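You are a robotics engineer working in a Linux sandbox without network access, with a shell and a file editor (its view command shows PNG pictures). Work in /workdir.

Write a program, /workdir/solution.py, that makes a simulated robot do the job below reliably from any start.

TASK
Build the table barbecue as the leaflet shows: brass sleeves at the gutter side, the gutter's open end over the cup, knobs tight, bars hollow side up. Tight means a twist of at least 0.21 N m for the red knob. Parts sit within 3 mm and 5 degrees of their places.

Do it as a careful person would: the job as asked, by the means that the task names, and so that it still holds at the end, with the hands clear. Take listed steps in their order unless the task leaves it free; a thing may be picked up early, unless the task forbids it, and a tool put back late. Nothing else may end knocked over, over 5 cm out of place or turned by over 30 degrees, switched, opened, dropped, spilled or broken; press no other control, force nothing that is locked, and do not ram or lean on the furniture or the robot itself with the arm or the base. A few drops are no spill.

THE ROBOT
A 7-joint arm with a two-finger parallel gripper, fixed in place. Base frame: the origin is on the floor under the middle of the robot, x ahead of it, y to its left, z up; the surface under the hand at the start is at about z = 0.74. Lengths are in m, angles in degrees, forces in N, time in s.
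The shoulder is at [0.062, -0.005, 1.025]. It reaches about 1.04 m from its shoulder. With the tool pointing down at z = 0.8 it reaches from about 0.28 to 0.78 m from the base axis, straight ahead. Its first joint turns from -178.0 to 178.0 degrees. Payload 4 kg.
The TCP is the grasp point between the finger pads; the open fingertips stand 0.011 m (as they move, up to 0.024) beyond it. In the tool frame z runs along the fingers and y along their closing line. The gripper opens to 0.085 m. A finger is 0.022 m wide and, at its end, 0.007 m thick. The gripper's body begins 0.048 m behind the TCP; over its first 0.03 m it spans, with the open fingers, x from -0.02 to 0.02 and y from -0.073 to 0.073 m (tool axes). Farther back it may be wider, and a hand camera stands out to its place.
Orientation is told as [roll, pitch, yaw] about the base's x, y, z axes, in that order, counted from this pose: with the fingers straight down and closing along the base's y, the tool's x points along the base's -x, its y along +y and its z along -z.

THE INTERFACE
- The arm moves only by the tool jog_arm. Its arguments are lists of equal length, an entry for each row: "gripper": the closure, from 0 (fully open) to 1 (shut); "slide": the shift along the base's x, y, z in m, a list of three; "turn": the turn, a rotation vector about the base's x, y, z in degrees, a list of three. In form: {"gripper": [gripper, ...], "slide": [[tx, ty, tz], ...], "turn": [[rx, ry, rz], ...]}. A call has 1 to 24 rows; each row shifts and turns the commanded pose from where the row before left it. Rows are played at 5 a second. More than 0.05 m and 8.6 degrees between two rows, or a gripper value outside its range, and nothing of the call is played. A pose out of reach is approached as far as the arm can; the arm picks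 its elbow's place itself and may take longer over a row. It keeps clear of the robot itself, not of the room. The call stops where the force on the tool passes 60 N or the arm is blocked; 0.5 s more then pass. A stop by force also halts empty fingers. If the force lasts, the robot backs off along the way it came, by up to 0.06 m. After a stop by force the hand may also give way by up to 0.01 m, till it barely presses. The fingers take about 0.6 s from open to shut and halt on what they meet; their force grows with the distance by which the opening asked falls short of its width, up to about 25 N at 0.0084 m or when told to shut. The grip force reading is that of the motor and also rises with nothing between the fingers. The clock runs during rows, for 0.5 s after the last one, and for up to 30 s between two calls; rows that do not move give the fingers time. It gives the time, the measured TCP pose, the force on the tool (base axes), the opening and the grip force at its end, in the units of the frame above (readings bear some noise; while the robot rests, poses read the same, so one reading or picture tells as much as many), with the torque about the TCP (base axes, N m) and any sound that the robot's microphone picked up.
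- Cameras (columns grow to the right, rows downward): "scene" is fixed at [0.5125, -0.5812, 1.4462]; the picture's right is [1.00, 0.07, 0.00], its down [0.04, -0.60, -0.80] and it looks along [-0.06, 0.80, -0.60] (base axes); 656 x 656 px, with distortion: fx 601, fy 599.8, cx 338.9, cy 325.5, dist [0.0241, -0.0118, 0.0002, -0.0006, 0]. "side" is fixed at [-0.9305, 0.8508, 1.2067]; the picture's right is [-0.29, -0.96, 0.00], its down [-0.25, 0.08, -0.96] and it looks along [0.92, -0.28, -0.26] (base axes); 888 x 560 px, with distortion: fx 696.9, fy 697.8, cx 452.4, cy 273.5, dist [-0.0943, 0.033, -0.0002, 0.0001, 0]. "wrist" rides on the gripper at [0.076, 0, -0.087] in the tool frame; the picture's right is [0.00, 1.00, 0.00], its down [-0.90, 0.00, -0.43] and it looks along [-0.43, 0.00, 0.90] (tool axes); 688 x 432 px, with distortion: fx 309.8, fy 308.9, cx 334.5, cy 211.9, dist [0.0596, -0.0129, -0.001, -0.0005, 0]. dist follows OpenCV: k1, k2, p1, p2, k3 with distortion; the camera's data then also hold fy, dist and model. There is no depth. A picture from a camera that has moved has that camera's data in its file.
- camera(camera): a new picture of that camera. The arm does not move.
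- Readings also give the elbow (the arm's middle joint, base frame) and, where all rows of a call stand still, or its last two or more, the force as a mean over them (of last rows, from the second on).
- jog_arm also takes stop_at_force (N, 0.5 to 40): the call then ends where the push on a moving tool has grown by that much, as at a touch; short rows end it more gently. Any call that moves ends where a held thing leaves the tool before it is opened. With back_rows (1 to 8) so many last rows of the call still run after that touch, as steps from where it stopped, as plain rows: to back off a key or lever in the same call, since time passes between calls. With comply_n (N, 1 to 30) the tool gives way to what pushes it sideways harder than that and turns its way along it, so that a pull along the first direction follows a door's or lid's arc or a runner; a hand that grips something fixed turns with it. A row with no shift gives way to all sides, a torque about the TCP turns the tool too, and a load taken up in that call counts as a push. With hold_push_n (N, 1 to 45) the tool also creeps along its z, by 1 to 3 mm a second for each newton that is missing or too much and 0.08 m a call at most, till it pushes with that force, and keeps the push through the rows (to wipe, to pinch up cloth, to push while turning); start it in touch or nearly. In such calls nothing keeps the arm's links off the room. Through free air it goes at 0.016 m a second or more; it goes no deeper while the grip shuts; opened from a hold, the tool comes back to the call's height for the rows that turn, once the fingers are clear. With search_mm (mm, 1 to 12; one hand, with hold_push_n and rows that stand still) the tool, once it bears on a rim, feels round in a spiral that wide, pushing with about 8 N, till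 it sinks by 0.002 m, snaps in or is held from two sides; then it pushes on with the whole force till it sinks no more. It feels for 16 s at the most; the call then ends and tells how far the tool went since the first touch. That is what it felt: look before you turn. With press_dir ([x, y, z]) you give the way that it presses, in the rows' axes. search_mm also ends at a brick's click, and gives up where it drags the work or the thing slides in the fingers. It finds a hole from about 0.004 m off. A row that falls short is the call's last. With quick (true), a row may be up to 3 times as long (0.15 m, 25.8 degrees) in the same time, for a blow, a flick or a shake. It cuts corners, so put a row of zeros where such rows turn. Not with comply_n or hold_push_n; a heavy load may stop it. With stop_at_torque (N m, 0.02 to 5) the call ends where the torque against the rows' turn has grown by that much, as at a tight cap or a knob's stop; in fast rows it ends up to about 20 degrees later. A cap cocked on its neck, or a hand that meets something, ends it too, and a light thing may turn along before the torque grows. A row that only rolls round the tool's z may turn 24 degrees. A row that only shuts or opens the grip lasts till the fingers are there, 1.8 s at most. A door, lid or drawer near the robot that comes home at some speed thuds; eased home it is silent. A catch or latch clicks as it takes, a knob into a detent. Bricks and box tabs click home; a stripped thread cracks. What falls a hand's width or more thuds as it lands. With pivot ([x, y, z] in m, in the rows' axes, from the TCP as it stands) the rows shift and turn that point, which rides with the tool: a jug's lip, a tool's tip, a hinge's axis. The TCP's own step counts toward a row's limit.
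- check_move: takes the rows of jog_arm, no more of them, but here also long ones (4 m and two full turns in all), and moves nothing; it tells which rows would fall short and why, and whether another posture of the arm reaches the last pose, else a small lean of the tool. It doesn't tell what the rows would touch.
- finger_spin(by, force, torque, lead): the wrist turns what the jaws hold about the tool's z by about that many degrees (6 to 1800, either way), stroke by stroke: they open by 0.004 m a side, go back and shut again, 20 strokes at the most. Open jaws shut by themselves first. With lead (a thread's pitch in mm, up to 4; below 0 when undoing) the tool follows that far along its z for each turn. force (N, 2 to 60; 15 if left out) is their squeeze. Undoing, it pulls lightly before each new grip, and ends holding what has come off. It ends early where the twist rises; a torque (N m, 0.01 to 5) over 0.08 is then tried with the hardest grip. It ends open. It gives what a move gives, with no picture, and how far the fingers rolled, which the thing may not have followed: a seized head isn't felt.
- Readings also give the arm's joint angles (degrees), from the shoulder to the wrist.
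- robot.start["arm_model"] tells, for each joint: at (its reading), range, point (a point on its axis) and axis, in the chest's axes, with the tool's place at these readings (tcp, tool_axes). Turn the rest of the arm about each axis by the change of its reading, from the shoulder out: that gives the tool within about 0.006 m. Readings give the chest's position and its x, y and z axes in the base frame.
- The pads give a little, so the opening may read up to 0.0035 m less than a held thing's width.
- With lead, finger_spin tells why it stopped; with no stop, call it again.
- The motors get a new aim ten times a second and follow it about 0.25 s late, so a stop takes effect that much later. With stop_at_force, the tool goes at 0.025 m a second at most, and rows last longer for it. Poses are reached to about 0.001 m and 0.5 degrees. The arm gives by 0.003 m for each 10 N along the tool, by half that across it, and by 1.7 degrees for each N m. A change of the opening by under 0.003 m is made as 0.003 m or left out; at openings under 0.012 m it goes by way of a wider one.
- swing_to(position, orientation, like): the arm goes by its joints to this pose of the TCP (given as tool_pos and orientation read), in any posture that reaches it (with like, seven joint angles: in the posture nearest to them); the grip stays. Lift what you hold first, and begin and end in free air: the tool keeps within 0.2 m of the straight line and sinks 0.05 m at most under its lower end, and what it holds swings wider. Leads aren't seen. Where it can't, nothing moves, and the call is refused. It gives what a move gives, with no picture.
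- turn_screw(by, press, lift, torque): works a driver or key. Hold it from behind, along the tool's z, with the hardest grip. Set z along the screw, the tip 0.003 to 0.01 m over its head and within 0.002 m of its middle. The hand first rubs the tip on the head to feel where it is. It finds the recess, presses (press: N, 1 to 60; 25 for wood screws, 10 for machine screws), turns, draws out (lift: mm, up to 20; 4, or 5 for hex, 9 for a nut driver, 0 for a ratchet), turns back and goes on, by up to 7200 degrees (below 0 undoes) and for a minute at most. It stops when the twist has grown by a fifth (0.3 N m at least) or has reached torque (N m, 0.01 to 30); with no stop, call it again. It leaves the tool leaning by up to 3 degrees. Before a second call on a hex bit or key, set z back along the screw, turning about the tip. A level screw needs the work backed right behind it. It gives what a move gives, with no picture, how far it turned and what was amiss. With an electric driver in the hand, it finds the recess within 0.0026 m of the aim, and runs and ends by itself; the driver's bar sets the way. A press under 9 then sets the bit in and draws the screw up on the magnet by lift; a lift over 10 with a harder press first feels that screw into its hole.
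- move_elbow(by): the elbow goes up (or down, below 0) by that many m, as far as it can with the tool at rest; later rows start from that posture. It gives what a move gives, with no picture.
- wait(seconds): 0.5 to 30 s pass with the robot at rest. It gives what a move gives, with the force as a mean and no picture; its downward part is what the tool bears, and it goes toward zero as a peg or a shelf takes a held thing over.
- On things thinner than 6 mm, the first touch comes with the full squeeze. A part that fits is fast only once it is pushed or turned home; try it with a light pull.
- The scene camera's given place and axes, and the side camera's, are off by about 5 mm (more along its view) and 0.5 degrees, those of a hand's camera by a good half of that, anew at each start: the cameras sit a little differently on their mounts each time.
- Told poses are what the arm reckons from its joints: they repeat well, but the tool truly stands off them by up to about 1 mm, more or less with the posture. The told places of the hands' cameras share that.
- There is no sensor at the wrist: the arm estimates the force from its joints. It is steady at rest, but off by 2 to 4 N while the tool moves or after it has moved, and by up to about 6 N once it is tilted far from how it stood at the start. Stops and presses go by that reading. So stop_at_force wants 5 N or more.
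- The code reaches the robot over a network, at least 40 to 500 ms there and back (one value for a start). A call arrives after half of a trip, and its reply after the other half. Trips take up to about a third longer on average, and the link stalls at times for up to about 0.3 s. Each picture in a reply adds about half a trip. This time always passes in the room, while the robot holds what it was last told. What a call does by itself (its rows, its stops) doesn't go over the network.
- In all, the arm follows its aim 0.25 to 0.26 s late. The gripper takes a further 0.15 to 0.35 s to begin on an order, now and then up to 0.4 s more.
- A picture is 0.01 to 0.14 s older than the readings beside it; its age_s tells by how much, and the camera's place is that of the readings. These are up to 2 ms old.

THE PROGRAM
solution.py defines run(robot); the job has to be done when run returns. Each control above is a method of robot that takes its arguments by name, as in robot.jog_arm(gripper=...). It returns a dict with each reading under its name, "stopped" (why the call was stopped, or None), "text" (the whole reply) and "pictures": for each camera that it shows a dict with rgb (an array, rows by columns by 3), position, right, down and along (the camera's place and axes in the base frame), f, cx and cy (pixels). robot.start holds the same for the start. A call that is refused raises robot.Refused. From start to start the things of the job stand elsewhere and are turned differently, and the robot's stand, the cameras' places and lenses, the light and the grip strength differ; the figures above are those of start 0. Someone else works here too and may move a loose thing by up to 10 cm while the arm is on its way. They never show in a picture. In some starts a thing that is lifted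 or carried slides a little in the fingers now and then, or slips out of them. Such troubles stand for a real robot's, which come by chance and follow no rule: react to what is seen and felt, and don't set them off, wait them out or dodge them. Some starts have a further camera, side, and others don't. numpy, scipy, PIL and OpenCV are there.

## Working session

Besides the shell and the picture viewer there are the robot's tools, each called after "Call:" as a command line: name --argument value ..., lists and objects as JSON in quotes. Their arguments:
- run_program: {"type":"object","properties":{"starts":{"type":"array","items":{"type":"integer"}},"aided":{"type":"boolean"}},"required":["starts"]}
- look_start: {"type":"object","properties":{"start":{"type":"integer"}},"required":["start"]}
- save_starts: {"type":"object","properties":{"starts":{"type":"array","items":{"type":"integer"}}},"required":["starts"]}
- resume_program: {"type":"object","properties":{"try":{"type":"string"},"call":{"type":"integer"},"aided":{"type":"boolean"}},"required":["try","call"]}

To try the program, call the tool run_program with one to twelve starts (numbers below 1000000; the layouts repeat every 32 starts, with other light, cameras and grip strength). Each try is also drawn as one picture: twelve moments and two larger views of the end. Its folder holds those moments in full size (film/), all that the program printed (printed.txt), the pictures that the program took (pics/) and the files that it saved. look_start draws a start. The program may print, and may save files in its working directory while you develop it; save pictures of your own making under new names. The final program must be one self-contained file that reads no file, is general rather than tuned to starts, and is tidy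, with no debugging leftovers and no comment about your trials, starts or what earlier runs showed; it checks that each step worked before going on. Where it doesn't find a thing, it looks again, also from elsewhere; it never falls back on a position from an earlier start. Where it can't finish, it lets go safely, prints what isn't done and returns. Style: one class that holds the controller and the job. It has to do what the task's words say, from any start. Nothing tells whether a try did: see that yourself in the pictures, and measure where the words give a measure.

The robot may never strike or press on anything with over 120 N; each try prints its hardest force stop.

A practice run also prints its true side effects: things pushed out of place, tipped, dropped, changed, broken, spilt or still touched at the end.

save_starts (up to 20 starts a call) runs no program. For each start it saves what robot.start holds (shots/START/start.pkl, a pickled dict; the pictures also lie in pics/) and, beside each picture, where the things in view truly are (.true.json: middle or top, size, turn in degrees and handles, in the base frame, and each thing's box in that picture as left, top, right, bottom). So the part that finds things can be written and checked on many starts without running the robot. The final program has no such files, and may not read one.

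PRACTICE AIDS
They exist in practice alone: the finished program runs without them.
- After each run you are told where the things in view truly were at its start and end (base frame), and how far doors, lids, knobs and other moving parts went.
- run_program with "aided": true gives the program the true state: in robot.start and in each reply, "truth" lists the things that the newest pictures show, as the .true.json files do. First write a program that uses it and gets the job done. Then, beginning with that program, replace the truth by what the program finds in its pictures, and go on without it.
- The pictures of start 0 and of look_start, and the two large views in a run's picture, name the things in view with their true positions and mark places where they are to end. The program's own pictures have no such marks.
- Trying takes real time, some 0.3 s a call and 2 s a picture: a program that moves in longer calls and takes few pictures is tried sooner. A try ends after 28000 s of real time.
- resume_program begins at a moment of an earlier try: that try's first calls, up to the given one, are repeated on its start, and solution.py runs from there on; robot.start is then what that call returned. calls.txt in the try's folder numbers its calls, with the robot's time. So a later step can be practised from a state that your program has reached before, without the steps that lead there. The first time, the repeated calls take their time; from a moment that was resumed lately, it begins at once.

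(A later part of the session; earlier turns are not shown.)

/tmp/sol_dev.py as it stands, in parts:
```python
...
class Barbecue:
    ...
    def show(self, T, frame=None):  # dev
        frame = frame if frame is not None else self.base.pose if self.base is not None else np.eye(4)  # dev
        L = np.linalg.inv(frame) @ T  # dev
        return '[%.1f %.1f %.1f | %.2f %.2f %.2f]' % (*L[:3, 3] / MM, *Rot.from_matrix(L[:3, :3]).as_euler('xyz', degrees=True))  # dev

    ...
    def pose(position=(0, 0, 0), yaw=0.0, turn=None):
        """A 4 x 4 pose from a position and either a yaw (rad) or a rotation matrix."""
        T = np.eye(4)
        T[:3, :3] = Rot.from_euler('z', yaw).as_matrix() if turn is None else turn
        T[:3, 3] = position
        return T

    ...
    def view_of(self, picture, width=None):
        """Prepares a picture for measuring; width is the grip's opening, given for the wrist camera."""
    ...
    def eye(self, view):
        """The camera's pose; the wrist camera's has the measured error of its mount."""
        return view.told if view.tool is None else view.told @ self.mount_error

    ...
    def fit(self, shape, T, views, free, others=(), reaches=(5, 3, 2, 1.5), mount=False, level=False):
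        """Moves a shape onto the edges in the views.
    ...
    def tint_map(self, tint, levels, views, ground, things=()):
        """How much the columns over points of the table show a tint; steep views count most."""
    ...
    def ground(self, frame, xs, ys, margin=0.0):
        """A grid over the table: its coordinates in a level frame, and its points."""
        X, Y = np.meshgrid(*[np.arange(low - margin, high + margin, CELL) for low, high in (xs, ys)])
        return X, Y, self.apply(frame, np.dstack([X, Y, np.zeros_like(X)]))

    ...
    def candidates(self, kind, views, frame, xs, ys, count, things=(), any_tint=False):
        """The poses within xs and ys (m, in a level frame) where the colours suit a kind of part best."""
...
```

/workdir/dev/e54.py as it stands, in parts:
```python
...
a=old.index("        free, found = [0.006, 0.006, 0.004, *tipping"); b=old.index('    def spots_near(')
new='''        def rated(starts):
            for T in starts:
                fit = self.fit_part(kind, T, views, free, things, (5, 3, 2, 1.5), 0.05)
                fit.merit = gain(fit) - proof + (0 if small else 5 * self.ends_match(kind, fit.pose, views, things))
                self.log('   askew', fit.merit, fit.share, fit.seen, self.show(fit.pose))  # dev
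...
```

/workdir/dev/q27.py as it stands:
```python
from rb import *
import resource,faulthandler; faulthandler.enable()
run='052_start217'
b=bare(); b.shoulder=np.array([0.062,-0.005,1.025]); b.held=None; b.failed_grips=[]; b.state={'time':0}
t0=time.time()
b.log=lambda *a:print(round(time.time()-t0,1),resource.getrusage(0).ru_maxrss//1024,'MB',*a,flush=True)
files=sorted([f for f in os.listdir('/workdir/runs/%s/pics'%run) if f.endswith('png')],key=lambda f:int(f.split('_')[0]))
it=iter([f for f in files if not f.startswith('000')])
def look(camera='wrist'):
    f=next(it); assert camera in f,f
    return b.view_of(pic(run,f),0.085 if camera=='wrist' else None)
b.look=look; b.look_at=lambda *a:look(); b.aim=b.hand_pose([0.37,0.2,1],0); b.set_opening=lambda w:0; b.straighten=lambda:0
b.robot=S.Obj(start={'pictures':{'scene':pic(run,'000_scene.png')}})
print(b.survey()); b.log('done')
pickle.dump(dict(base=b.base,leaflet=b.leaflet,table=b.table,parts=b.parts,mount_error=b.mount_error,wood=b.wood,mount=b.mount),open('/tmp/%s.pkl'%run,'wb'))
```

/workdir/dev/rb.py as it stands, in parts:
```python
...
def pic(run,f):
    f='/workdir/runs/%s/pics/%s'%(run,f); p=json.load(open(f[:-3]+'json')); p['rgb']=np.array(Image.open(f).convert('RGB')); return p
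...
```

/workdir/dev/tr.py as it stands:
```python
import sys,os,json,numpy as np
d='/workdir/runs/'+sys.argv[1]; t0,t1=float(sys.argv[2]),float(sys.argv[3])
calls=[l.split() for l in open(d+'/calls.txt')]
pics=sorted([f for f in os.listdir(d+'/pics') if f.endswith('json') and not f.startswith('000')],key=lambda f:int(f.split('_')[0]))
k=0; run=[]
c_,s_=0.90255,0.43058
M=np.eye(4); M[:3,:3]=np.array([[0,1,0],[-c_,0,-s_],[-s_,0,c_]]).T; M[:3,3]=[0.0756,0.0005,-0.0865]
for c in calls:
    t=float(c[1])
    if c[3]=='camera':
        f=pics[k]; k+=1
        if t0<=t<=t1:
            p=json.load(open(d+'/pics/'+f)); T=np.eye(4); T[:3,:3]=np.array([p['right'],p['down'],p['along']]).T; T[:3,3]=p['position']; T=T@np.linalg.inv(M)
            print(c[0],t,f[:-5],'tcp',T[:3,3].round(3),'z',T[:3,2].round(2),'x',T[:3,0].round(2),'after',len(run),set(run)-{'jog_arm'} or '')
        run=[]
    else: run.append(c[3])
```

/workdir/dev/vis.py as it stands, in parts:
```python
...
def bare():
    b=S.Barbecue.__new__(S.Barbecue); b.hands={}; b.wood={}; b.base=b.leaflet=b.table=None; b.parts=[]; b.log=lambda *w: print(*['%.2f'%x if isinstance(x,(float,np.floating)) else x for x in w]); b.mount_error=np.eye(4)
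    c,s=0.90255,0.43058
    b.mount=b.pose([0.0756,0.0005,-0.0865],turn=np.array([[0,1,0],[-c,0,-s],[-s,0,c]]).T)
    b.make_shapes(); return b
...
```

Call:
run_program --starts '[224,225,226,227,228,229,230,231,232,233]'

```text
start 224: the program ran to its end; ended at 2076 s after 1167 calls; force stops 0; side effects: none; picture: runs/055_start224/film.png
truly, at the start (base frame, m): firebrick middle [0.531, 0.184, 0.751], turned 42.0 degrees; firebrick middle [0.628, 0.124, 0.751], turned 54.0 degrees; fat cup middle [0.767, 0.257, 0.757], turned 20.0 degrees; fat gutter middle [0.304, 0.382, 0.75], turned -45.0 degrees; notched rail middle [0.773, 0.02, 0.748], turned -125.0 degrees; short brass sleeve middle [0.165, 0.404, 0.751], turned 41.0 degrees; short brass sleeve middle [0.267, 0.338, 0.751], turned 5.0 degrees; notched rail middle [0.716, 0.076, 0.748], turned 42.0 degrees; long black sleeve middle [0.288, 0.25, 0.756], turned -8.0 degrees; long black sleeve middle [0.447, 0.29, 0.756], turned -81.0 degrees; grill bar middle [0.216, 0.524, 0.751], turned -45.0 degrees; grill bar middle [0.198, 0.569, 0.751], turned -46.0 degrees; grill bar middle [0.167, 0.61, 0.751], turned -48.0 degrees; grill bar middle [0.119, 0.638, 0.751], turned -43.0 degrees; grill bar middle [0.103, 0.719, 0.751], turned -53.0 degrees; grill bar middle [0.041, 0.784, 0.751], turned 134.0 degrees
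truly, at the end (base frame, m): firebrick middle [0.522, 0.523, 0.775], turned 135.0 degrees; firebrick middle [0.465, 0.466, 0.775], turned 135.0 degrees; fat cup middle [0.502, 0.316, 0.766], turned 50.0 degrees; fat gutter middle [0.412, 0.413, 0.8], turned -45.0 degrees; notched rail middle [0.437, 0.437, 0.82], turned -45.0 degrees; short brass sleeve middle [0.533, 0.341, 0.801], turned -64.0 degrees; short brass sleeve middle [0.343, 0.533, 0.801], turned -54.0 degrees; notched rail middle [0.552, 0.551, 0.83], turned 135.0 degrees; long black sleeve middle [0.647, 0.454, 0.806], turned -83.0 degrees; long black sleeve middle [0.456, 0.646, 0.806], turned -110.0 degrees; grill bar middle [0.565, 0.424, 0.831], turned -45.0 degrees; grill bar middle [0.537, 0.451, 0.83], turned -45.0 degrees; grill bar middle [0.509, 0.48, 0.83], turned -45.0 degrees; grill bar middle [0.481, 0.509, 0.831], turned -45.0 degrees; grill bar middle [0.452, 0.537, 0.83], turned -45.0 degrees; grill bar middle [0.425, 0.566, 0.831], turned 135.0 degrees

start 225: the program ran to its end; ended at 1985 s after 1111 calls; force stops 0; side effects: none; picture: runs/055_start225/film.png
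truly, at the start (base frame, m): firebrick middle [0.522, 0.131, 0.751], turned 47.0 degrees; firebrick middle [0.578, 0.035, 0.751], turned 44.0 degrees; fat cup middle [0.743, 0.193, 0.757], turned 118.0 degrees; fat gutter middle [0.337, 0.262, 0.75], turned -45.0 degrees; notched rail middle [0.647, 0.021, 0.748], turned 45.0 degrees; short brass sleeve middle [0.182, 0.291, 0.751], turned -131.0 degrees; short brass sleeve middle [0.19, 0.348, 0.751], turned 143.0 degrees; notched rail middle [0.706, -0.079, 0.748], turned 13.0 degrees; long black sleeve middle [0.375, 0.161, 0.756], turned 28.0 degrees; long black sleeve middle [0.442, 0.145, 0.756], turned 36.0 degrees; grill bar middle [0.22, 0.457, 0.751], turned -44.0 degrees; grill bar middle [0.202, 0.513, 0.751], turned -43.0 degrees; grill bar middle [0.122, 0.497, 0.751], turned -44.0 degrees; grill bar middle [0.09, 0.534, 0.751], turned -41.0 degrees; grill bar middle [0.071, 0.599, 0.751], turned -45.0 degrees; grill bar middle [0.008, 0.659, 0.751], turned -51.0 degrees
truly, at the end (base frame, m): firebrick middle [0.488, 0.417, 0.775], turned -45.0 degrees; firebrick middle [0.43, 0.36, 0.775], turned -45.0 degrees; fat cup middle [0.469, 0.211, 0.766], turned 164.0 degrees; fat gutter middle [0.379, 0.305, 0.8], turned -45.0 degrees; notched rail middle [0.517, 0.445, 0.83], turned -45.0 degrees; short brass sleeve middle [0.499, 0.236, 0.801], turned -72.0 degrees; short brass sleeve middle [0.308, 0.427, 0.801], turned -156.0 degrees; notched rail middle [0.402, 0.331, 0.82], turned -45.0 degrees; long black sleeve middle [0.421, 0.54, 0.806], turned 128.0 degrees; long black sleeve middle [0.612, 0.35, 0.806], turned -9.0 degrees; grill bar middle [0.531, 0.318, 0.831], turned -45.0 degrees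; grill bar middle [0.503, 0.346, 0.831], turned -45.0 degrees; grill bar middle [0.473, 0.374, 0.83], turned -45.0 degrees; grill bar middle [0.446, 0.403, 0.83], turned -45.0 degrees; grill bar middle [0.417, 0.431, 0.83], turned -45.0 degrees; grill bar middle [0.389, 0.459, 0.83], turned -45.0 degrees

start 226: the program ran to its end; ended at 2095 s after 1205 calls; force stops 0; side effects: none; picture: runs/055_start226/film.png
truly, at the start (base frame, m): firebrick middle [0.53, 0.213, 0.751], turned 46.0 degrees; firebrick middle [0.617, 0.166, 0.751], turned 46.0 degrees; fat cup middle [0.794, 0.337, 0.757], turned 167.0 degrees; fat gutter middle [0.354, 0.371, 0.75], turned -39.0 degrees; notched rail middle [0.739, 0.157, 0.748], turned 44.0 degrees; short brass sleeve middle [0.186, 0.479, 0.751], turned 5.0 degrees; short brass sleeve middle [0.247, 0.339, 0.751], turned -63.0 degrees; notched rail middle [0.791, 0.061, 0.748], turned 57.0 degrees; long black sleeve middle [0.351, 0.286, 0.756], turned -29.0 degrees; long black sleeve middle [0.463, 0.236, 0.756], turned -73.0 degrees; grill bar middle [0.307, 0.602, 0.751], turned -48.0 degrees; grill bar middle [0.203, 0.581, 0.751], turned -41.0 degrees; grill bar middle [0.158, 0.603, 0.751], turned -44.0 degrees; grill bar middle [0.122, 0.639, 0.751], turned -46.0 degrees; grill bar middle [0.111, 0.714, 0.751], turned -55.0 degrees; grill bar middle [0.016, 0.764, 0.751], turned 116.0 degrees
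truly, at the end (base frame, m): firebrick middle [0.523, 0.524, 0.775], turned 135.0 degrees; firebrick middle [0.466, 0.466, 0.775], turned 135.0 degrees; fat cup middle [0.503, 0.317, 0.766], turned -164.0 degrees; fat gutter middle [0.413, 0.412, 0.8], turned -45.0 degrees; notched rail middle [0.552, 0.551, 0.83], turned 135.0 degrees; short brass sleeve middle [0.342, 0.535, 0.801], turned -17.0 degrees; short brass sleeve middle [0.533, 0.342, 0.801], turned -36.0 degrees; notched rail middle [0.438, 0.437, 0.82], turned 135.0 degrees; long black sleeve middle [0.456, 0.646, 0.806], turned -73.0 degrees; long black sleeve middle [0.647, 0.455, 0.806], turned -104.0 degrees; grill bar middle [0.539, 0.453, 0.831], turned -45.0 degrees; grill bar middle [0.565, 0.424, 0.83], turned -45.0 degrees; grill bar middle [0.509, 0.48, 0.83], turned -45.0 degrees; grill bar middle [0.481, 0.509, 0.83], turned -45.0 degrees; grill bar middle [0.453, 0.538, 0.831], turned -45.0 degrees; grill bar middle [0.426, 0.567, 0.831], turned 135.0 degrees

start 227: the program ran to its end; ended at 2452 s after 1254 calls; force stops 0; side effects: none; picture: runs/055_start227/film.png
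truly, at the start (base frame, m): firebrick middle [0.664, 0.191, 0.751], turned 43.0 degrees; firebrick middle [0.733, 0.121, 0.751], turned 43.0 degrees; fat cup middle [0.843, 0.285, 0.757], turned 83.0 degrees; fat gutter middle [0.479, 0.315, 0.75], turned -48.0 degrees; notched rail middle [0.788, 0.091, 0.748], turned 45.0 degrees; short brass sleeve middle [0.307, 0.389, 0.751], turned 162.0 degrees; short brass sleeve middle [0.382, 0.272, 0.751], turned 153.0 degrees; notched rail middle [0.957, 0.149, 0.748], turned 47.0 degrees; long black sleeve middle [0.405, 0.318, 0.756], turned -24.0 degrees; long black sleeve middle [0.528, 0.156, 0.756], turned -59.0 degrees; grill bar middle [0.319, 0.493, 0.751], turned -45.0 degrees; grill bar middle [0.3, 0.538, 0.751], turned -47.0 degrees; grill bar middle [0.26, 0.568, 0.751], turned -45.0 degrees; grill bar middle [0.228, 0.603, 0.751], turned -46.0 degrees; grill bar middle [0.182, 0.634, 0.751], turned -39.0 degrees; grill bar middle [0.121, 0.691, 0.751], turned -57.0 degrees
truly, at the end (base frame, m): firebrick middle [0.626, 0.487, 0.775], turned -44.0 degrees; firebrick middle [0.571, 0.429, 0.775], turned -44.0 degrees; fat cup middle [0.61, 0.281, 0.766], turned 130.0 degrees; fat gutter middle [0.519, 0.374, 0.8], turned -45.0 degrees; notched rail middle [0.655, 0.517, 0.83], turned -44.0 degrees; short brass sleeve middle [0.446, 0.495, 0.801], turned 130.0 degrees; short brass sleeve middle [0.64, 0.307, 0.801], turned 97.0 degrees; notched rail middle [0.542, 0.401, 0.82], turned -44.0 degrees; long black sleeve middle [0.558, 0.611, 0.806], turned 23.0 degrees; long black sleeve middle [0.752, 0.422, 0.806], turned -80.0 degrees; grill bar middle [0.671, 0.39, 0.831], turned -44.0 degrees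; grill bar middle [0.642, 0.417, 0.831], turned -44.0 degrees; grill bar middle [0.613, 0.445, 0.831], turned -44.0 degrees; grill bar middle [0.585, 0.473, 0.831], turned -44.0 degrees; grill bar middle [0.556, 0.501, 0.831], turned -44.0 degrees; grill bar middle [0.528, 0.529, 0.831], turned -44.0 degrees

start 228: the program ran to its end; ended at 2025 s after 1175 calls; force stops 0; side effects: none; picture: runs/055_start228/film.png
truly, at the start (base frame, m): firebrick middle [0.533, 0.129, 0.751], turned 42.0 degrees; firebrick middle [0.585, 0.054, 0.751], turned 45.0 degrees; fat cup middle [0.784, 0.228, 0.757], turned -27.0 degrees; fat gutter middle [0.368, 0.271, 0.75], turned -45.0 degrees; notched rail middle [0.707, 0.078, 0.748], turned 44.0 degrees; short brass sleeve middle [0.231, 0.365, 0.751], turned 56.0 degrees; short brass sleeve middle [0.303, 0.259, 0.751], turned 87.0 degrees; notched rail middle [0.79, 0.018, 0.748], turned 47.0 degrees; long black sleeve middle [0.365, 0.213, 0.756], turned -32.0 degrees; long black sleeve middle [0.428, 0.115, 0.756], turned -56.0 degrees; grill bar middle [0.206, 0.446, 0.751], turned 138.0 degrees; grill bar middle [0.193, 0.497, 0.751], turned -46.0 degrees; grill bar middle [0.211, 0.582, 0.751], turned -47.0 degrees; grill bar middle [0.126, 0.566, 0.751], turned -47.0 degrees; grill bar middle [0.1, 0.617, 0.751], turned -44.0 degrees; grill bar middle [0.045, 0.687, 0.751], turned -27.0 degrees
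truly, at the end (base frame, m): firebrick middle [0.466, 0.395, 0.775], turned -45.0 degrees; firebrick middle [0.525, 0.453, 0.775], turned -45.0 degrees; fat cup middle [0.503, 0.245, 0.766], turned 17.0 degrees; fat gutter middle [0.414, 0.341, 0.8], turned -45.0 degrees; notched rail middle [0.552, 0.48, 0.83], turned -45.0 degrees; short brass sleeve middle [0.344, 0.464, 0.801], turned -8.0 degrees; short brass sleeve middle [0.533, 0.271, 0.801], turned 141.0 degrees; notched rail middle [0.438, 0.367, 0.82], turned -45.0 degrees; long black sleeve middle [0.457, 0.576, 0.806], turned 58.0 degrees; long black sleeve middle [0.647, 0.385, 0.806], turned 19.0 degrees; grill bar middle [0.566, 0.353, 0.831], turned 135.0 degrees; grill bar middle [0.538, 0.382, 0.831], turned -45.0 degrees; grill bar middle [0.51, 0.41, 0.831], turned -45.0 degrees; grill bar middle [0.482, 0.439, 0.831], turned -45.0 degrees; grill bar middle [0.453, 0.466, 0.83], turned -45.0 degrees; grill bar middle [0.425, 0.495, 0.83], turned -45.0 degrees

start 229: the program ran to its end; ended at 1873 s after 1087 calls; force stops 0; side effects: none; picture: runs/055_start229/film.png
truly, at the start (base frame, m): firebrick middle [0.418, 0.153, 0.751], turned 47.0 degrees; firebrick middle [0.499, 0.124, 0.751], turned 46.0 degrees; fat cup middle [0.641, 0.245, 0.757], turned -24.0 degrees; fat gutter middle [0.254, 0.307, 0.75], turned -38.0 degrees; notched rail middle [0.605, 0.129, 0.748], turned -138.0 degrees; short brass sleeve middle [0.153, 0.436, 0.751], turned -55.0 degrees; short brass sleeve middle [0.165, 0.312, 0.751], turned 49.0 degrees; notched rail middle [0.73, 0.12, 0.748], turned -132.0 degrees; long black sleeve middle [0.235, 0.214, 0.756], turned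 112.0 degrees; long black sleeve middle [0.311, 0.141, 0.756], turned -100.0 degrees; grill bar middle [0.122, 0.497, 0.751], turned -44.0 degrees; grill bar middle [0.092, 0.534, 0.751], turned -42.0 degrees; grill bar middle [0.045, 0.565, 0.751], turned -44.0 degrees; grill bar middle [0.016, 0.603, 0.751], turned -46.0 degrees; grill bar middle [-0.038, 0.646, 0.751], turned -48.0 degrees; grill bar middle [-0.089, 0.759, 0.751], turned -42.0 degrees
truly, at the end (base frame, m): firebrick middle [0.419, 0.488, 0.775], turned 135.0 degrees; firebrick middle [0.361, 0.432, 0.775], turned 135.0 degrees; fat cup middle [0.398, 0.282, 0.766], turned 6.0 degrees; fat gutter middle [0.307, 0.378, 0.8], turned -45.0 degrees; notched rail middle [0.446, 0.517, 0.83], turned -45.0 degrees; short brass sleeve middle [0.237, 0.499, 0.801], turned -10.0 degrees; short brass sleeve middle [0.428, 0.307, 0.801], turned 98.0 degrees; notched rail middle [0.333, 0.404, 0.82], turned -45.0 degrees; long black sleeve middle [0.351, 0.612, 0.806], turned 21.0 degrees; long black sleeve middle [0.542, 0.42, 0.806], turned 34.0 degrees; grill bar middle [0.46, 0.389, 0.83], turned -45.0 degrees; grill bar middle [0.432, 0.417, 0.83], turned -45.0 degrees; grill bar middle [0.404, 0.446, 0.83], turned -45.0 degrees; grill bar middle [0.374, 0.473, 0.83], turned -45.0 degrees; grill bar middle [0.347, 0.502, 0.83], turned -45.0 degrees; grill bar middle [0.319, 0.531, 0.83], turned -45.0 degrees

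start 230: the program ran to its end; ended at 2323 s after 1126 calls; force stops 0; side effects: none; picture: runs/055_start230/film.png
truly, at the start (base frame, m): firebrick middle [0.447, 0.185, 0.751], turned 41.0 degrees; firebrick middle [0.671, -0.022, 0.751], turned 49.0 degrees; fat cup middle [0.55, 0.173, 0.757], turned 64.0 degrees; fat gutter middle [0.282, 0.299, 0.75], turned 135.0 degrees; notched rail middle [0.603, 0.101, 0.748], turned 45.0 degrees; short brass sleeve middle [0.1, 0.389, 0.751], turned -76.0 degrees; short brass sleeve middle [0.156, 0.359, 0.751], turned 141.0 degrees; notched rail middle [0.696, 0.1, 0.748], turned 47.0 degrees; long black sleeve middle [0.257, 0.251, 0.756], turned -49.0 degrees; long black sleeve middle [0.335, 0.164, 0.756], turned -64.0 degrees; grill bar middle [0.135, 0.511, 0.751], turned -47.0 degrees; grill bar middle [0.087, 0.532, 0.751], turned -46.0 degrees; grill bar middle [0.03, 0.552, 0.751], turned -47.0 degrees; grill bar middle [0.05, 0.649, 0.751], turned -50.0 degrees; grill bar middle [-0.056, 0.664, 0.751], turned 148.0 degrees; grill bar middle [-0.088, 0.746, 0.751], turned -50.0 degrees
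truly, at the end (base frame, m): firebrick middle [0.418, 0.488, 0.775], turned 135.0 degrees; firebrick middle [0.359, 0.432, 0.775], turned 135.0 degrees; fat cup middle [0.397, 0.282, 0.766], turned 108.0 degrees; fat gutter middle [0.306, 0.379, 0.8], turned -46.0 degrees; notched rail middle [0.446, 0.517, 0.83], turned 135.0 degrees; short brass sleeve middle [0.427, 0.307, 0.801], turned 163.0 degrees; short brass sleeve middle [0.236, 0.498, 0.801], turned 65.0 degrees; notched rail middle [0.331, 0.403, 0.82], turned 135.0 degrees; long black sleeve middle [0.35, 0.612, 0.806], turned -125.0 degrees; long black sleeve middle [0.541, 0.42, 0.806], turned -140.0 degrees; grill bar middle [0.459, 0.389, 0.83], turned -45.0 degrees; grill bar middle [0.431, 0.418, 0.83], turned -45.0 degrees; grill bar middle [0.403, 0.446, 0.831], turned -45.0 degrees; grill bar middle [0.375, 0.474, 0.831], turned -45.0 degrees; grill bar middle [0.346, 0.502, 0.83], turned 135.0 degrees; grill bar middle [0.318, 0.531, 0.83], turned -45.0 degrees

start 231: the program ran to its end; ended at 2080 s after 1154 calls; force stops 0; side effects: none; picture: runs/055_start231/film.png
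truly, at the start (base frame, m): firebrick middle [0.624, 0.203, 0.751], turned 44.0 degrees; firebrick middle [0.672, 0.142, 0.751], turned 46.0 degrees; fat cup middle [0.729, 0.337, 0.757], turned 48.0 degrees; fat gutter middle [0.447, 0.346, 0.75], turned -48.0 degrees; notched rail middle [0.751, 0.126, 0.748], turned 44.0 degrees; short brass sleeve middle [0.306, 0.397, 0.751], turned -17.0 degrees; short brass sleeve middle [0.318, 0.314, 0.751], turned 66.0 degrees; notched rail middle [0.889, 0.102, 0.748], turned 24.0 degrees; long black sleeve middle [0.347, 0.353, 0.756], turned 141.0 degrees; long black sleeve middle [0.504, 0.195, 0.756], turned -61.0 degrees; grill bar middle [0.29, 0.532, 0.751], turned -47.0 degrees; grill bar middle [0.264, 0.568, 0.751], turned -46.0 degrees; grill bar middle [0.235, 0.606, 0.751], turned -45.0 degrees; grill bar middle [0.193, 0.639, 0.751], turned -46.0 degrees; grill bar middle [0.14, 0.663, 0.751], turned -42.0 degrees; grill bar middle [0.091, 0.747, 0.751], turned 153.0 degrees
truly, at the end (base frame, m): firebrick middle [0.592, 0.521, 0.775], turned -45.0 degrees; firebrick middle [0.537, 0.465, 0.775], turned -45.0 degrees; fat cup middle [0.574, 0.317, 0.766], turned 32.0 degrees; fat gutter middle [0.484, 0.413, 0.8], turned -45.0 degrees; notched rail middle [0.622, 0.551, 0.83], turned -45.0 degrees; short brass sleeve middle [0.412, 0.533, 0.801], turned 12.0 degrees; short brass sleeve middle [0.603, 0.341, 0.801], turned -9.0 degrees; notched rail middle [0.509, 0.437, 0.82], turned -45.0 degrees; long black sleeve middle [0.526, 0.647, 0.806], turned -174.0 degrees; long black sleeve middle [0.717, 0.455, 0.806], turned -90.0 degrees; grill bar middle [0.635, 0.423, 0.83], turned -45.0 degrees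; grill bar middle [0.607, 0.451, 0.83], turned -45.0 degrees; grill bar middle [0.578, 0.479, 0.83], turned -45.0 degrees; grill bar middle [0.551, 0.508, 0.83], turned -45.0 degrees; grill bar middle [0.522, 0.536, 0.83], turned -45.0 degrees; grill bar middle [0.494, 0.565, 0.83], turned 135.0 degrees

start 232: the program ran to its end; ended at 38 s after 17 calls; force stops 0; side effects: none; picture: runs/055_start232/film.png
truly, at the start (base frame, m): firebrick middle [0.541, 0.272, 0.751], turned 44.0 degrees; firebrick middle [0.613, 0.213, 0.751], turned 46.0 degrees; fat cup middle [0.631, 0.397, 0.757], turned -148.0 degrees; fat gutter middle [0.355, 0.422, 0.75], turned -41.0 degrees; notched rail middle [0.669, 0.175, 0.748], turned 45.0 degrees; short brass sleeve middle [0.208, 0.506, 0.751], turned 179.0 degrees; short brass sleeve middle [0.252, 0.556, 0.751], turned -27.0 degrees; notched rail middle [0.784, 0.189, 0.748], turned -137.0 degrees; long black sleeve middle [0.345, 0.354, 0.756], turned -33.0 degrees; long black sleeve middle [0.455, 0.3, 0.756], turned 20.0 degrees; grill bar middle [0.25, 0.625, 0.751], turned -46.0 degrees; grill bar middle [0.218, 0.666, 0.751], turned -42.0 degrees; grill bar middle [0.158, 0.674, 0.751], turned -44.0 degrees; grill bar middle [0.122, 0.709, 0.751], turned -46.0 degrees; grill bar middle [0.101, 0.753, 0.751], turned -43.0 degrees; grill bar middle [0.06, 0.817, 0.751], turned -58.0 degrees
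truly, at the end (base frame, m): firebrick middle [0.541, 0.272, 0.751], turned 44.0 degrees; firebrick middle [0.613, 0.213, 0.751], turned 46.0 degrees; fat cup middle [0.631, 0.397, 0.757], turned -148.0 degrees; fat gutter middle [0.355, 0.422, 0.75], turned -41.0 degrees; notched rail middle [0.669, 0.175, 0.748], turned 45.0 degrees; short brass sleeve middle [0.208, 0.506, 0.751], turned 179.0 degrees; short brass sleeve middle [0.252, 0.556, 0.751], turned -27.0 degrees; notched rail middle [0.784, 0.189, 0.748], turned -137.0 degrees; long black sleeve middle [0.345, 0.354, 0.756], turned -33.0 degrees; long black sleeve middle [0.455, 0.3, 0.756], turned 20.0 degrees; grill bar middle [0.25, 0.625, 0.751], turned -46.0 degrees; grill bar middle [0.218, 0.666, 0.751], turned -42.0 degrees; grill bar middle [0.158, 0.674, 0.751], turned -44.0 degrees; grill bar middle [0.122, 0.709, 0.751], turned -46.0 degrees; grill bar middle [0.101, 0.753, 0.751], turned -43.0 degrees; grill bar middle [0.06, 0.817, 0.751], turned -58.0 degrees
Not done: the base of the barbecue was not found.

start 233: the program ran to its end; ended at 2221 s after 1197 calls; force stops 0; side effects: none; picture: runs/055_start233/film.png
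truly, at the start (base frame, m): firebrick middle [0.407, -0.341, 0.751], turned -4.0 degrees; firebrick middle [0.419, -0.461, 0.751], turned 4.0 degrees; fat cup middle [0.651, -0.426, 0.757], turned 104.0 degrees; fat gutter middle [0.398, -0.126, 0.75], turned -95.0 degrees; notched rail middle [0.457, -0.634, 0.748], turned -158.0 degrees; short brass sleeve middle [0.297, 0.047, 0.751], turned 25.0 degrees; short brass sleeve middle [0.335, -0.023, 0.751], turned -80.0 degrees; notched rail middle [0.501, -0.531, 0.748], turned 4.0 degrees; long black sleeve middle [0.294, -0.093, 0.756], turned -100.0 degrees; long black sleeve middle [0.324, -0.274, 0.756], turned 160.0 degrees; grill bar middle [0.458, 0.12, 0.751], turned -88.0 degrees; grill bar middle [0.438, 0.165, 0.751], turned -91.0 degrees; grill bar middle [0.455, 0.219, 0.751], turned -89.0 degrees; grill bar middle [0.427, 0.263, 0.751], turned -90.0 degrees; grill bar middle [0.465, 0.33, 0.751], turned -89.0 degrees; grill bar middle [0.524, 0.394, 0.751], turned 101.0 degrees
truly, at the end (base frame, m): firebrick middle [0.641, -0.101, 0.775], turned -90.0 degrees; firebrick middle [0.56, -0.101, 0.775], turned -90.0 degrees; fat cup middle [0.479, -0.232, 0.766], turned 149.0 degrees; fat gutter middle [0.484, -0.101, 0.8], turned -90.0 degrees; notched rail middle [0.519, -0.1, 0.82], turned 90.0 degrees; short brass sleeve middle [0.519, -0.236, 0.801], turned -171.0 degrees; short brass sleeve middle [0.52, 0.035, 0.801], turned 70.0 degrees; notched rail middle [0.681, -0.1, 0.83], turned -90.0 degrees; long black sleeve middle [0.68, -0.236, 0.806], turned 19.0 degrees; long black sleeve middle [0.68, 0.034, 0.806], turned 145.0 degrees; grill bar middle [0.601, -0.2, 0.831], turned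 -90.0 degrees; grill bar middle [0.601, -0.16, 0.831], turned -90.0 degrees; grill bar middle [0.6, -0.12, 0.831], turned -90.0 degrees; grill bar middle [0.6, -0.08, 0.831], turned -90.0 degrees; grill bar middle [0.6, -0.04, 0.83], turned -90.0 degrees; grill bar middle [0.599, 0.0, 0.83], turned 90.0 degrees
```

```bash
cd /workdir; cp solution.py solution_v55.py; cat runs/055_start232/calls.txt | tr '\n' ';'; ls runs/055_start232/pics | grep png | tr '\n' ' '; python dev/tr.py 055_start232 0 50; cd dev; sed 's/052_start217/055_start232/' q27.py > q31.py; timeout 100 python q31.py 2>&1 | head -12 | cut -c1-250; cd ..; python - <<'E'
from PIL import Image
import glob
ims=[]
for s in (224,225,226,227,228,229,230,231,233):
    f=sorted(glob.glob('runs/055_start%d/pics/*wrist.png'%s),key=lambda f:int(f.split('/')[-1].split('_')[0]))[-2]
    ims.append(Image.open(f).convert('RGB').resize((620,389)))
M=Image.new('RGB',(1860,1167))
for k,im in enumerate(ims): M.paste(im,(k%3*620,k//3*389))
M.save('/tmp/b.png')
E
```

```text
1 1.1 s jog_arm;2 2.1 s jog_arm;3 3.8 s jog_arm;4 10.1 s swing_to;5 17.7 s jog_arm;6 17.8 s camera;7 20.7 s jog_arm;8 20.8 s camera;9 22.9 s jog_arm;10 23.0 s camera;11 25.3 s jog_arm;12 25.4 s camera;13 28.3 s jog_arm;14 28.4 s camera;15 30.7 s jog_arm;16 30.8 s camera;17 38.3 s jog_arm;000_scene.png 000_side.png 000_wrist.png 008_wrist.png 010_wrist.png 013_wrist.png 015_wrist.png 018_wrist.png 020_wrist.png 6 17.8 008_wrist tcp [ 0.327 -0.458  1.04 ] z [ 0.13 -0.21 -0.97] x [ 0.48 -0.84  0.25] after 5 {'swing_to'}
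8 20.8 010_wrist tcp [ 0.519 -0.265  1.04 ] z [ 0.21 -0.12 -0.97] x [ 0.84 -0.49  0.24] after 1 
10 23.0 013_wrist tcp [5.90e-01 1.00e-03 1.04e+00] z [ 0.24 -0.   -0.97] x [ 0.97 -0.    0.25] after 1 
12 25.4 015_wrist tcp [0.518 0.265 1.04 ] z [ 0.21  0.12 -0.97] x [0.84 0.48 0.25] after 1 
14 28.4 018_wrist tcp [0.324 0.459 1.04 ] z [ 0.12  0.21 -0.97] x [0.48 0.84 0.24] after 1 
16 30.8 020_wrist tcp [0.06  0.529 1.04 ] z [ 0.    0.24 -0.97] x [0.   0.97 0.24] after 1 
2.1 223 MB guess [np.float64(0.12), np.float64(0.11), np.float64(0.11), np.float64(0.12), np.float64(0.12), np.float64(0.1)]
7.6 354 MB guess [np.float64(0.25), np.float64(0.2), np.float64(0.04), np.float64(0.05), np.float64(0.09), np.float64(0.09)]
False
7.6 354 MB done
```

View /workdir/runs/055_start232/film.png

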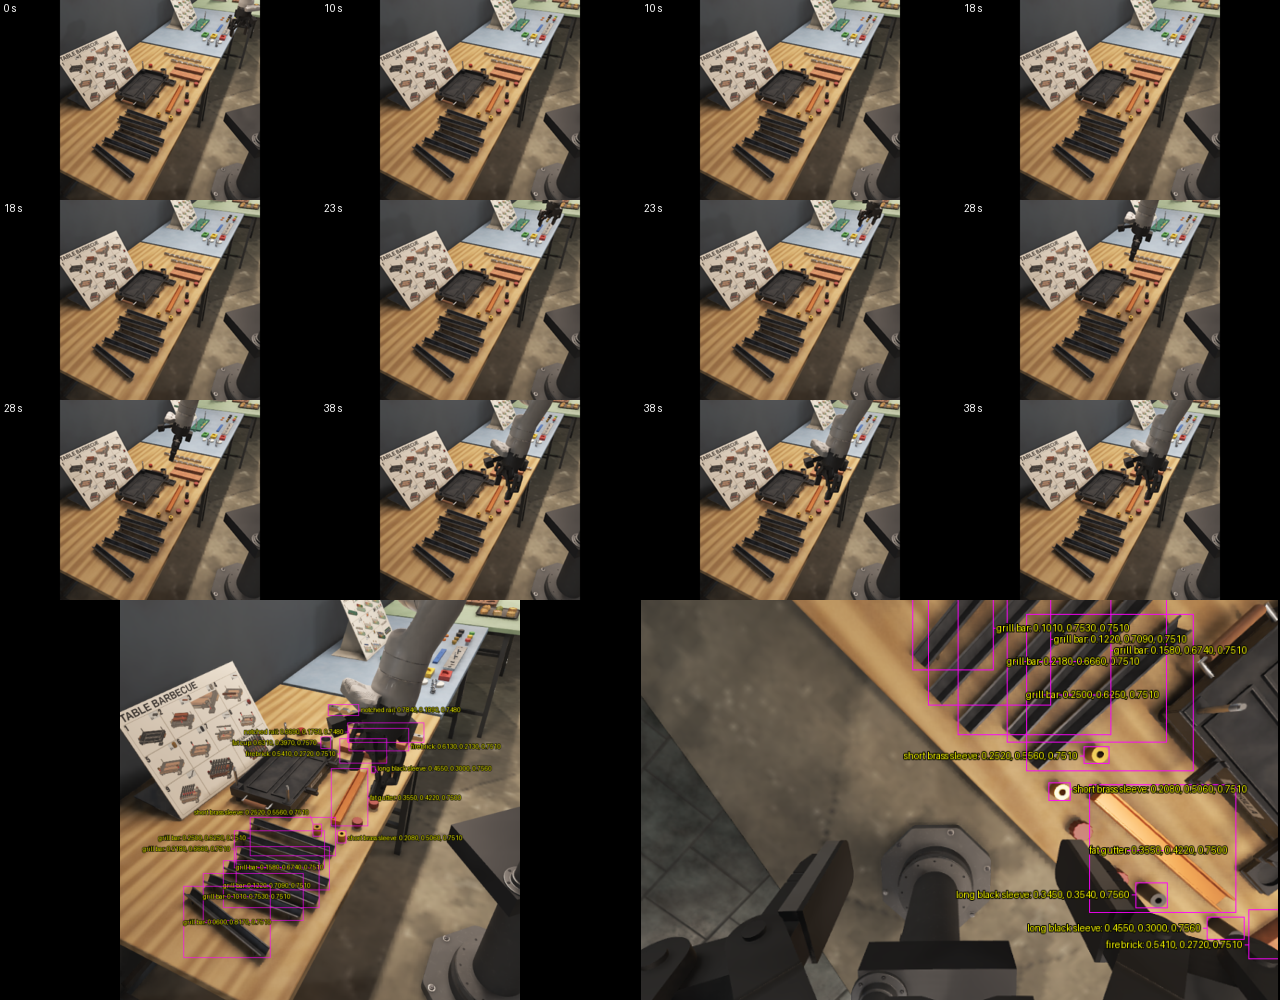

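View /tmp/b.png

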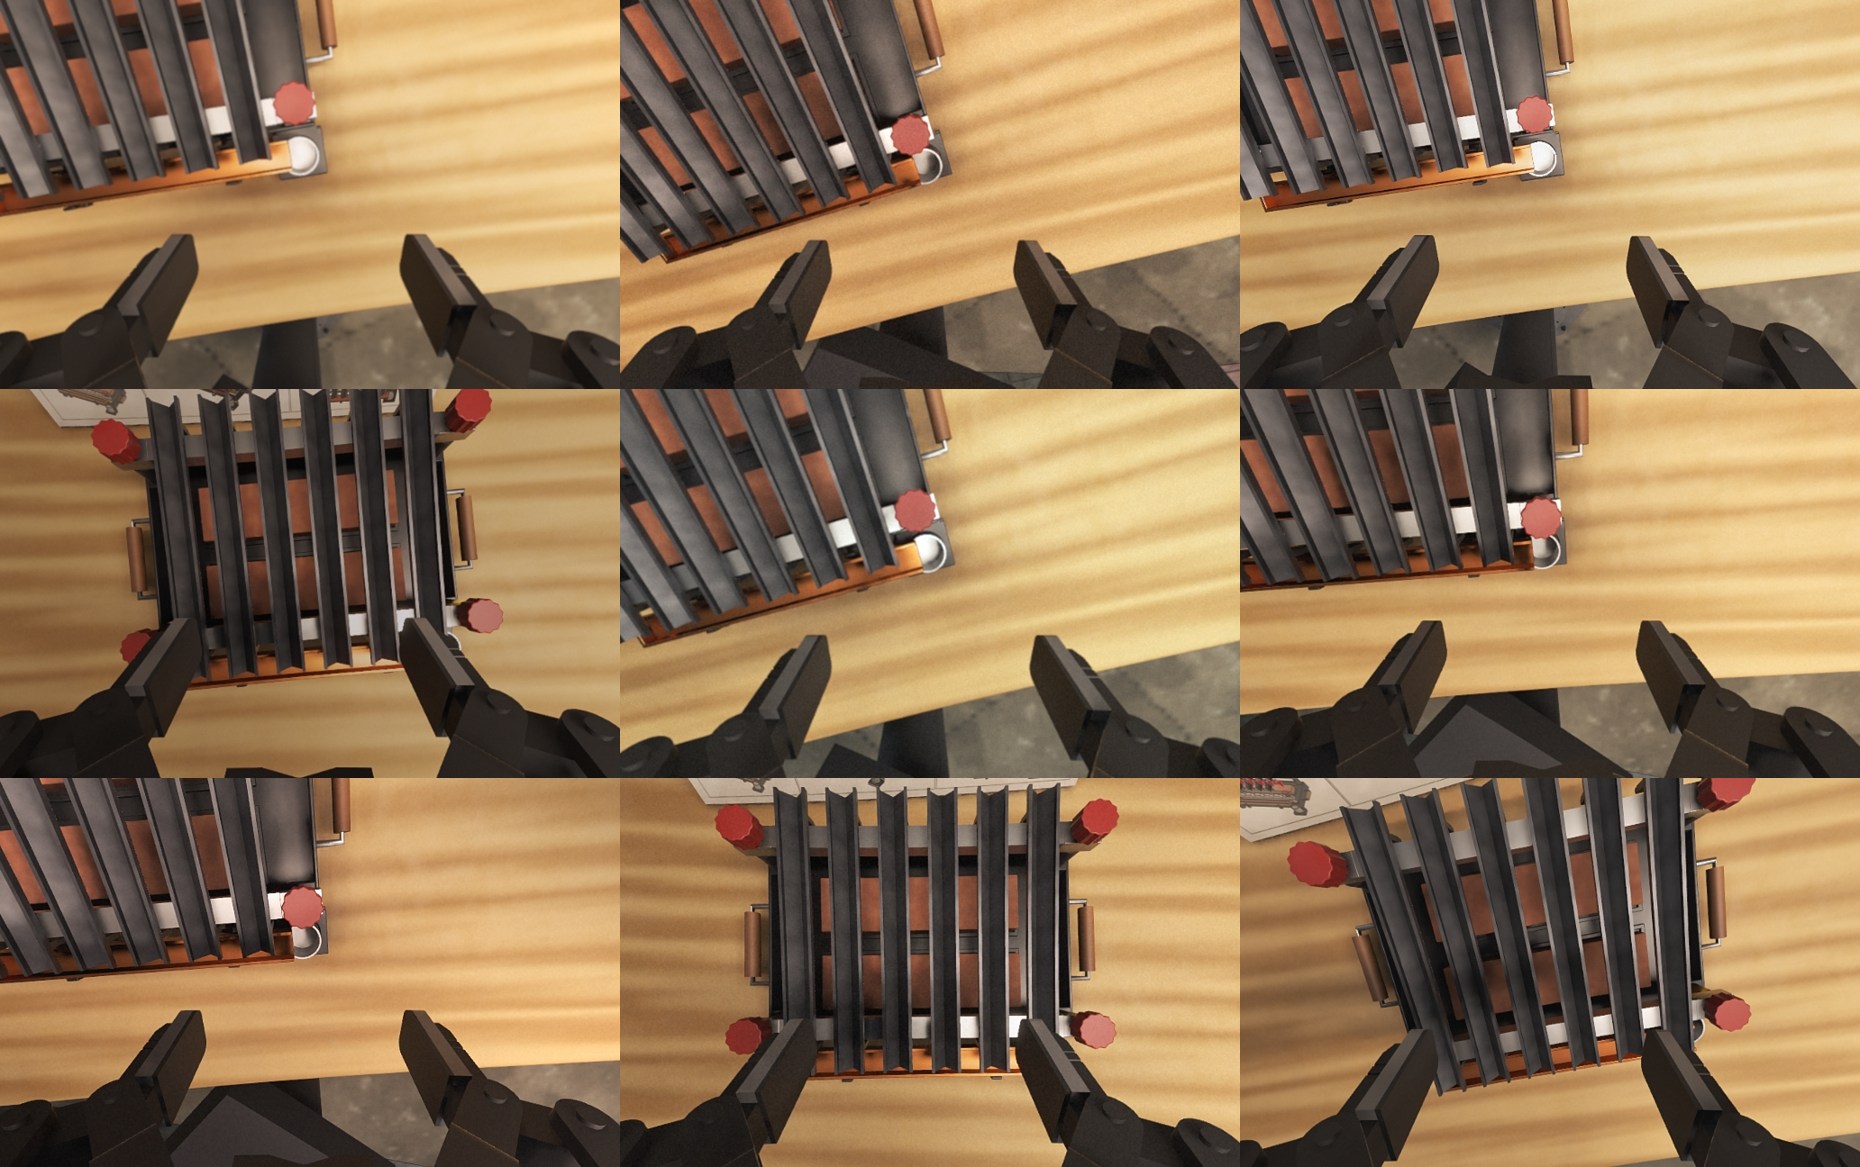

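```bash
cd /workdir/dev; cat > q32.py <<'E'
from rb import *
run='055_start232'
b=bare(); b.shoulder=np.array([0.062,-0.005,1.025]); b.held=None; b.log=lambda *a:0
scene=b.view_of(pic(run,'000_scene.png'))
area=(-0.2,1.0),(-0.9,0.9)
sweep=[b.view_of(pic(run,'%03d_wrist.png'%n),0.085) for n in (8,10,13,15,18,20)]
for V in ([scene],sweep):
    for g in b.candidates('base',V,b.pose(0.74*S.UP),*area,12):
        F=[b.fit(b.shapes['base'],g.pose@b.pose(yaw=f),V,[0.02,0.02,0.003,0.004,0.004,0.05],reaches=(10,7,5,4,3,2)) for f in (0,np.pi)]
        print(round(float(g.score),2),b.show(g.pose,np.eye(4)),[(round(f.share,2),f.seen) for f in F],b.show(F[0].pose,np.eye(4)))
    print()
X,Y,G=b.ground(b.pose(0.74*S.UP),*area,0.17)
ims=[b.tint_map('grey',(22,46),V,G) for V in ([scene],sweep)]
Image.fromarray((np.hstack(ims)[::-1]*255).astype(np.uint8)).save('/tmp/a.png')
E
timeout 200 python q32.py
```

```text
0.61 [175.0 207.5 740.0 | 0.00 0.00 47.50] [(np.float64(0.12), 1739), (np.float64(0.11), 1847)] [178.5 212.9 739.9 | 0.02 -0.04 44.94]
0.58 [132.5 712.5 740.0 | 0.00 0.00 122.50] [(np.float64(0.11), 2013), (np.float64(0.12), 2086)] [136.5 710.4 733.2 | 0.09 -0.41 121.94]
0.57 [270.0 112.5 740.0 | 0.00 0.00 45.00] [(np.float64(0.12), 1504), (np.float64(0.1), 1617)] [268.4 118.9 739.7 | -0.01 -0.07 47.43]
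0.56 [500.0 557.5 740.0 | 0.00 0.00 137.50] [(np.float64(0.64), 1998), (np.float64(0.69), 2033)] [494.0 569.6 744.8 | -0.49 -0.48 135.79]
0.55 [365.0 17.5 740.0 | 0.00 0.00 45.00] [(np.float64(0.12), 1419), (np.float64(0.11), 1534)] [373.2 18.9 742.6 | -0.11 0.08 45.56]
0.54 [490.0 -52.5 740.0 | 0.00 0.00 50.00] [(np.float64(0.09), 1476), (np.float64(0.07), 1609)] [490.7 -59.5 741.1 | 0.09 0.05 48.13]
0.49 [892.5 -385.0 740.0 | 0.00 0.00 50.00] [(np.float64(0.14), 1616), (np.float64(0.09), 1683)] [894.0 -372.4 742.0 | -0.10 -0.21 45.03]
0.45 [72.5 297.5 740.0 | 0.00 0.00 50.00] [(np.float64(0.07), 1831), (np.float64(0.06), 1935)] [74.1 300.0 744.1 | -0.05 -0.05 50.32]
0.44 [530.0 895.0 740.0 | 0.00 0.00 82.50] [(np.float64(0.14), 1474), (np.float64(0.12), 1618)] [532.3 893.2 740.9 | -0.05 0.04 83.29]
0.43 [592.5 -137.5 740.0 | 0.00 0.00 50.00] [(np.float64(0.1), 1511), (np.float64(0.11), 1638)] [592.3 -138.3 741.3 | 0.04 -0.09 49.92]
0.42 [790.0 -300.0 740.0 | 0.00 0.00 50.00] [(np.float64(0.11), 1650), (np.float64(0.09), 1738)] [799.0 -293.1 740.8 | 0.05 -0.01 43.88]
0.42 [817.5 717.5 740.0 | 0.00 0.00 92.50] [(np.float64(0.19), 1769), (np.float64(0.18), 1894)] [810.3 718.6 742.9 | -0.19 0.08 90.98]

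0.53 [477.5 550.0 740.0 | 0.00 0.00 140.00] [(np.float64(0.25), 2993), (np.float64(0.2), 3789)] [481.8 554.0 738.4 | -0.32 0.33 137.49]
0.52 [-197.5 587.5 740.0 | 0.00 0.00 77.50] [(np.float64(0.04), 1754), (np.float64(0.05), 1514)] [-194.9 585.1 744.0 | -0.10 0.03 78.37]
0.49 [47.5 362.5 740.0 | 0.00 0.00 45.00] [(np.float64(0.09), 2703), (np.float64(0.09), 2534)] [47.7 358.0 734.5 | -0.03 -0.03 43.40]
0.46 [127.5 -622.5 740.0 | 0.00 0.00 117.50] [(np.float64(0.05), 1945), (np.float64(0.06), 1650)] [129.8 -620.8 741.4 | -0.02 0.04 116.38]
0.42 [145.0 270.0 740.0 | 0.00 0.00 45.00] [(np.float64(0.08), 2937), (np.float64(0.09), 2969)] [141.3 269.8 740.1 | 0.16 0.18 45.68]
0.39 [250.0 -557.5 740.0 | 0.00 0.00 117.50] [(np.float64(0.07), 2797), (np.float64(0.07), 2541)] [249.3 -556.3 736.1 | 0.39 0.05 116.71]
0.39 [312.5 102.5 740.0 | 0.00 0.00 45.00] [(np.float64(0.07), 2964), (np.float64(0.07), 2695)] [309.3 102.4 739.5 | 0.06 0.02 42.49]
0.37 [407.5 5.0 740.0 | 0.00 0.00 45.00] [(np.float64(0.06), 4140), (np.float64(0.06), 3770)] [404.3 1.0 740.2 | 0.08 0.21 44.75]
0.36 [197.5 -285.0 740.0 | 0.00 0.00 37.50] [(np.float64(0.06), 2555), (np.float64(0.07), 2182)] [200.2 -285.3 742.7 | 0.04 -0.08 37.62]
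0.32 [427.5 -515.0 740.0 | 0.00 0.00 145.00] [(np.float64(0.05), 3520), (np.float64(0.05), 3096)] [427.9 -513.9 740.4 | 0.22 0.24 144.07]
0.32 [562.5 -377.5 740.0 | 0.00 0.00 125.00] [(np.float64(0.05), 4363), (np.float64(0.05), 4303)] [564.3 -378.5 742.7 | 0.22 -0.16 125.76]
0.32 [-20.0 -627.5 740.0 | 0.00 0.00 100.00] [(np.float64(0.08), 1145), (np.float64(0.07), 936)] [-19.3 -630.7 742.1 | -0.01 -0.08 99.82]
```

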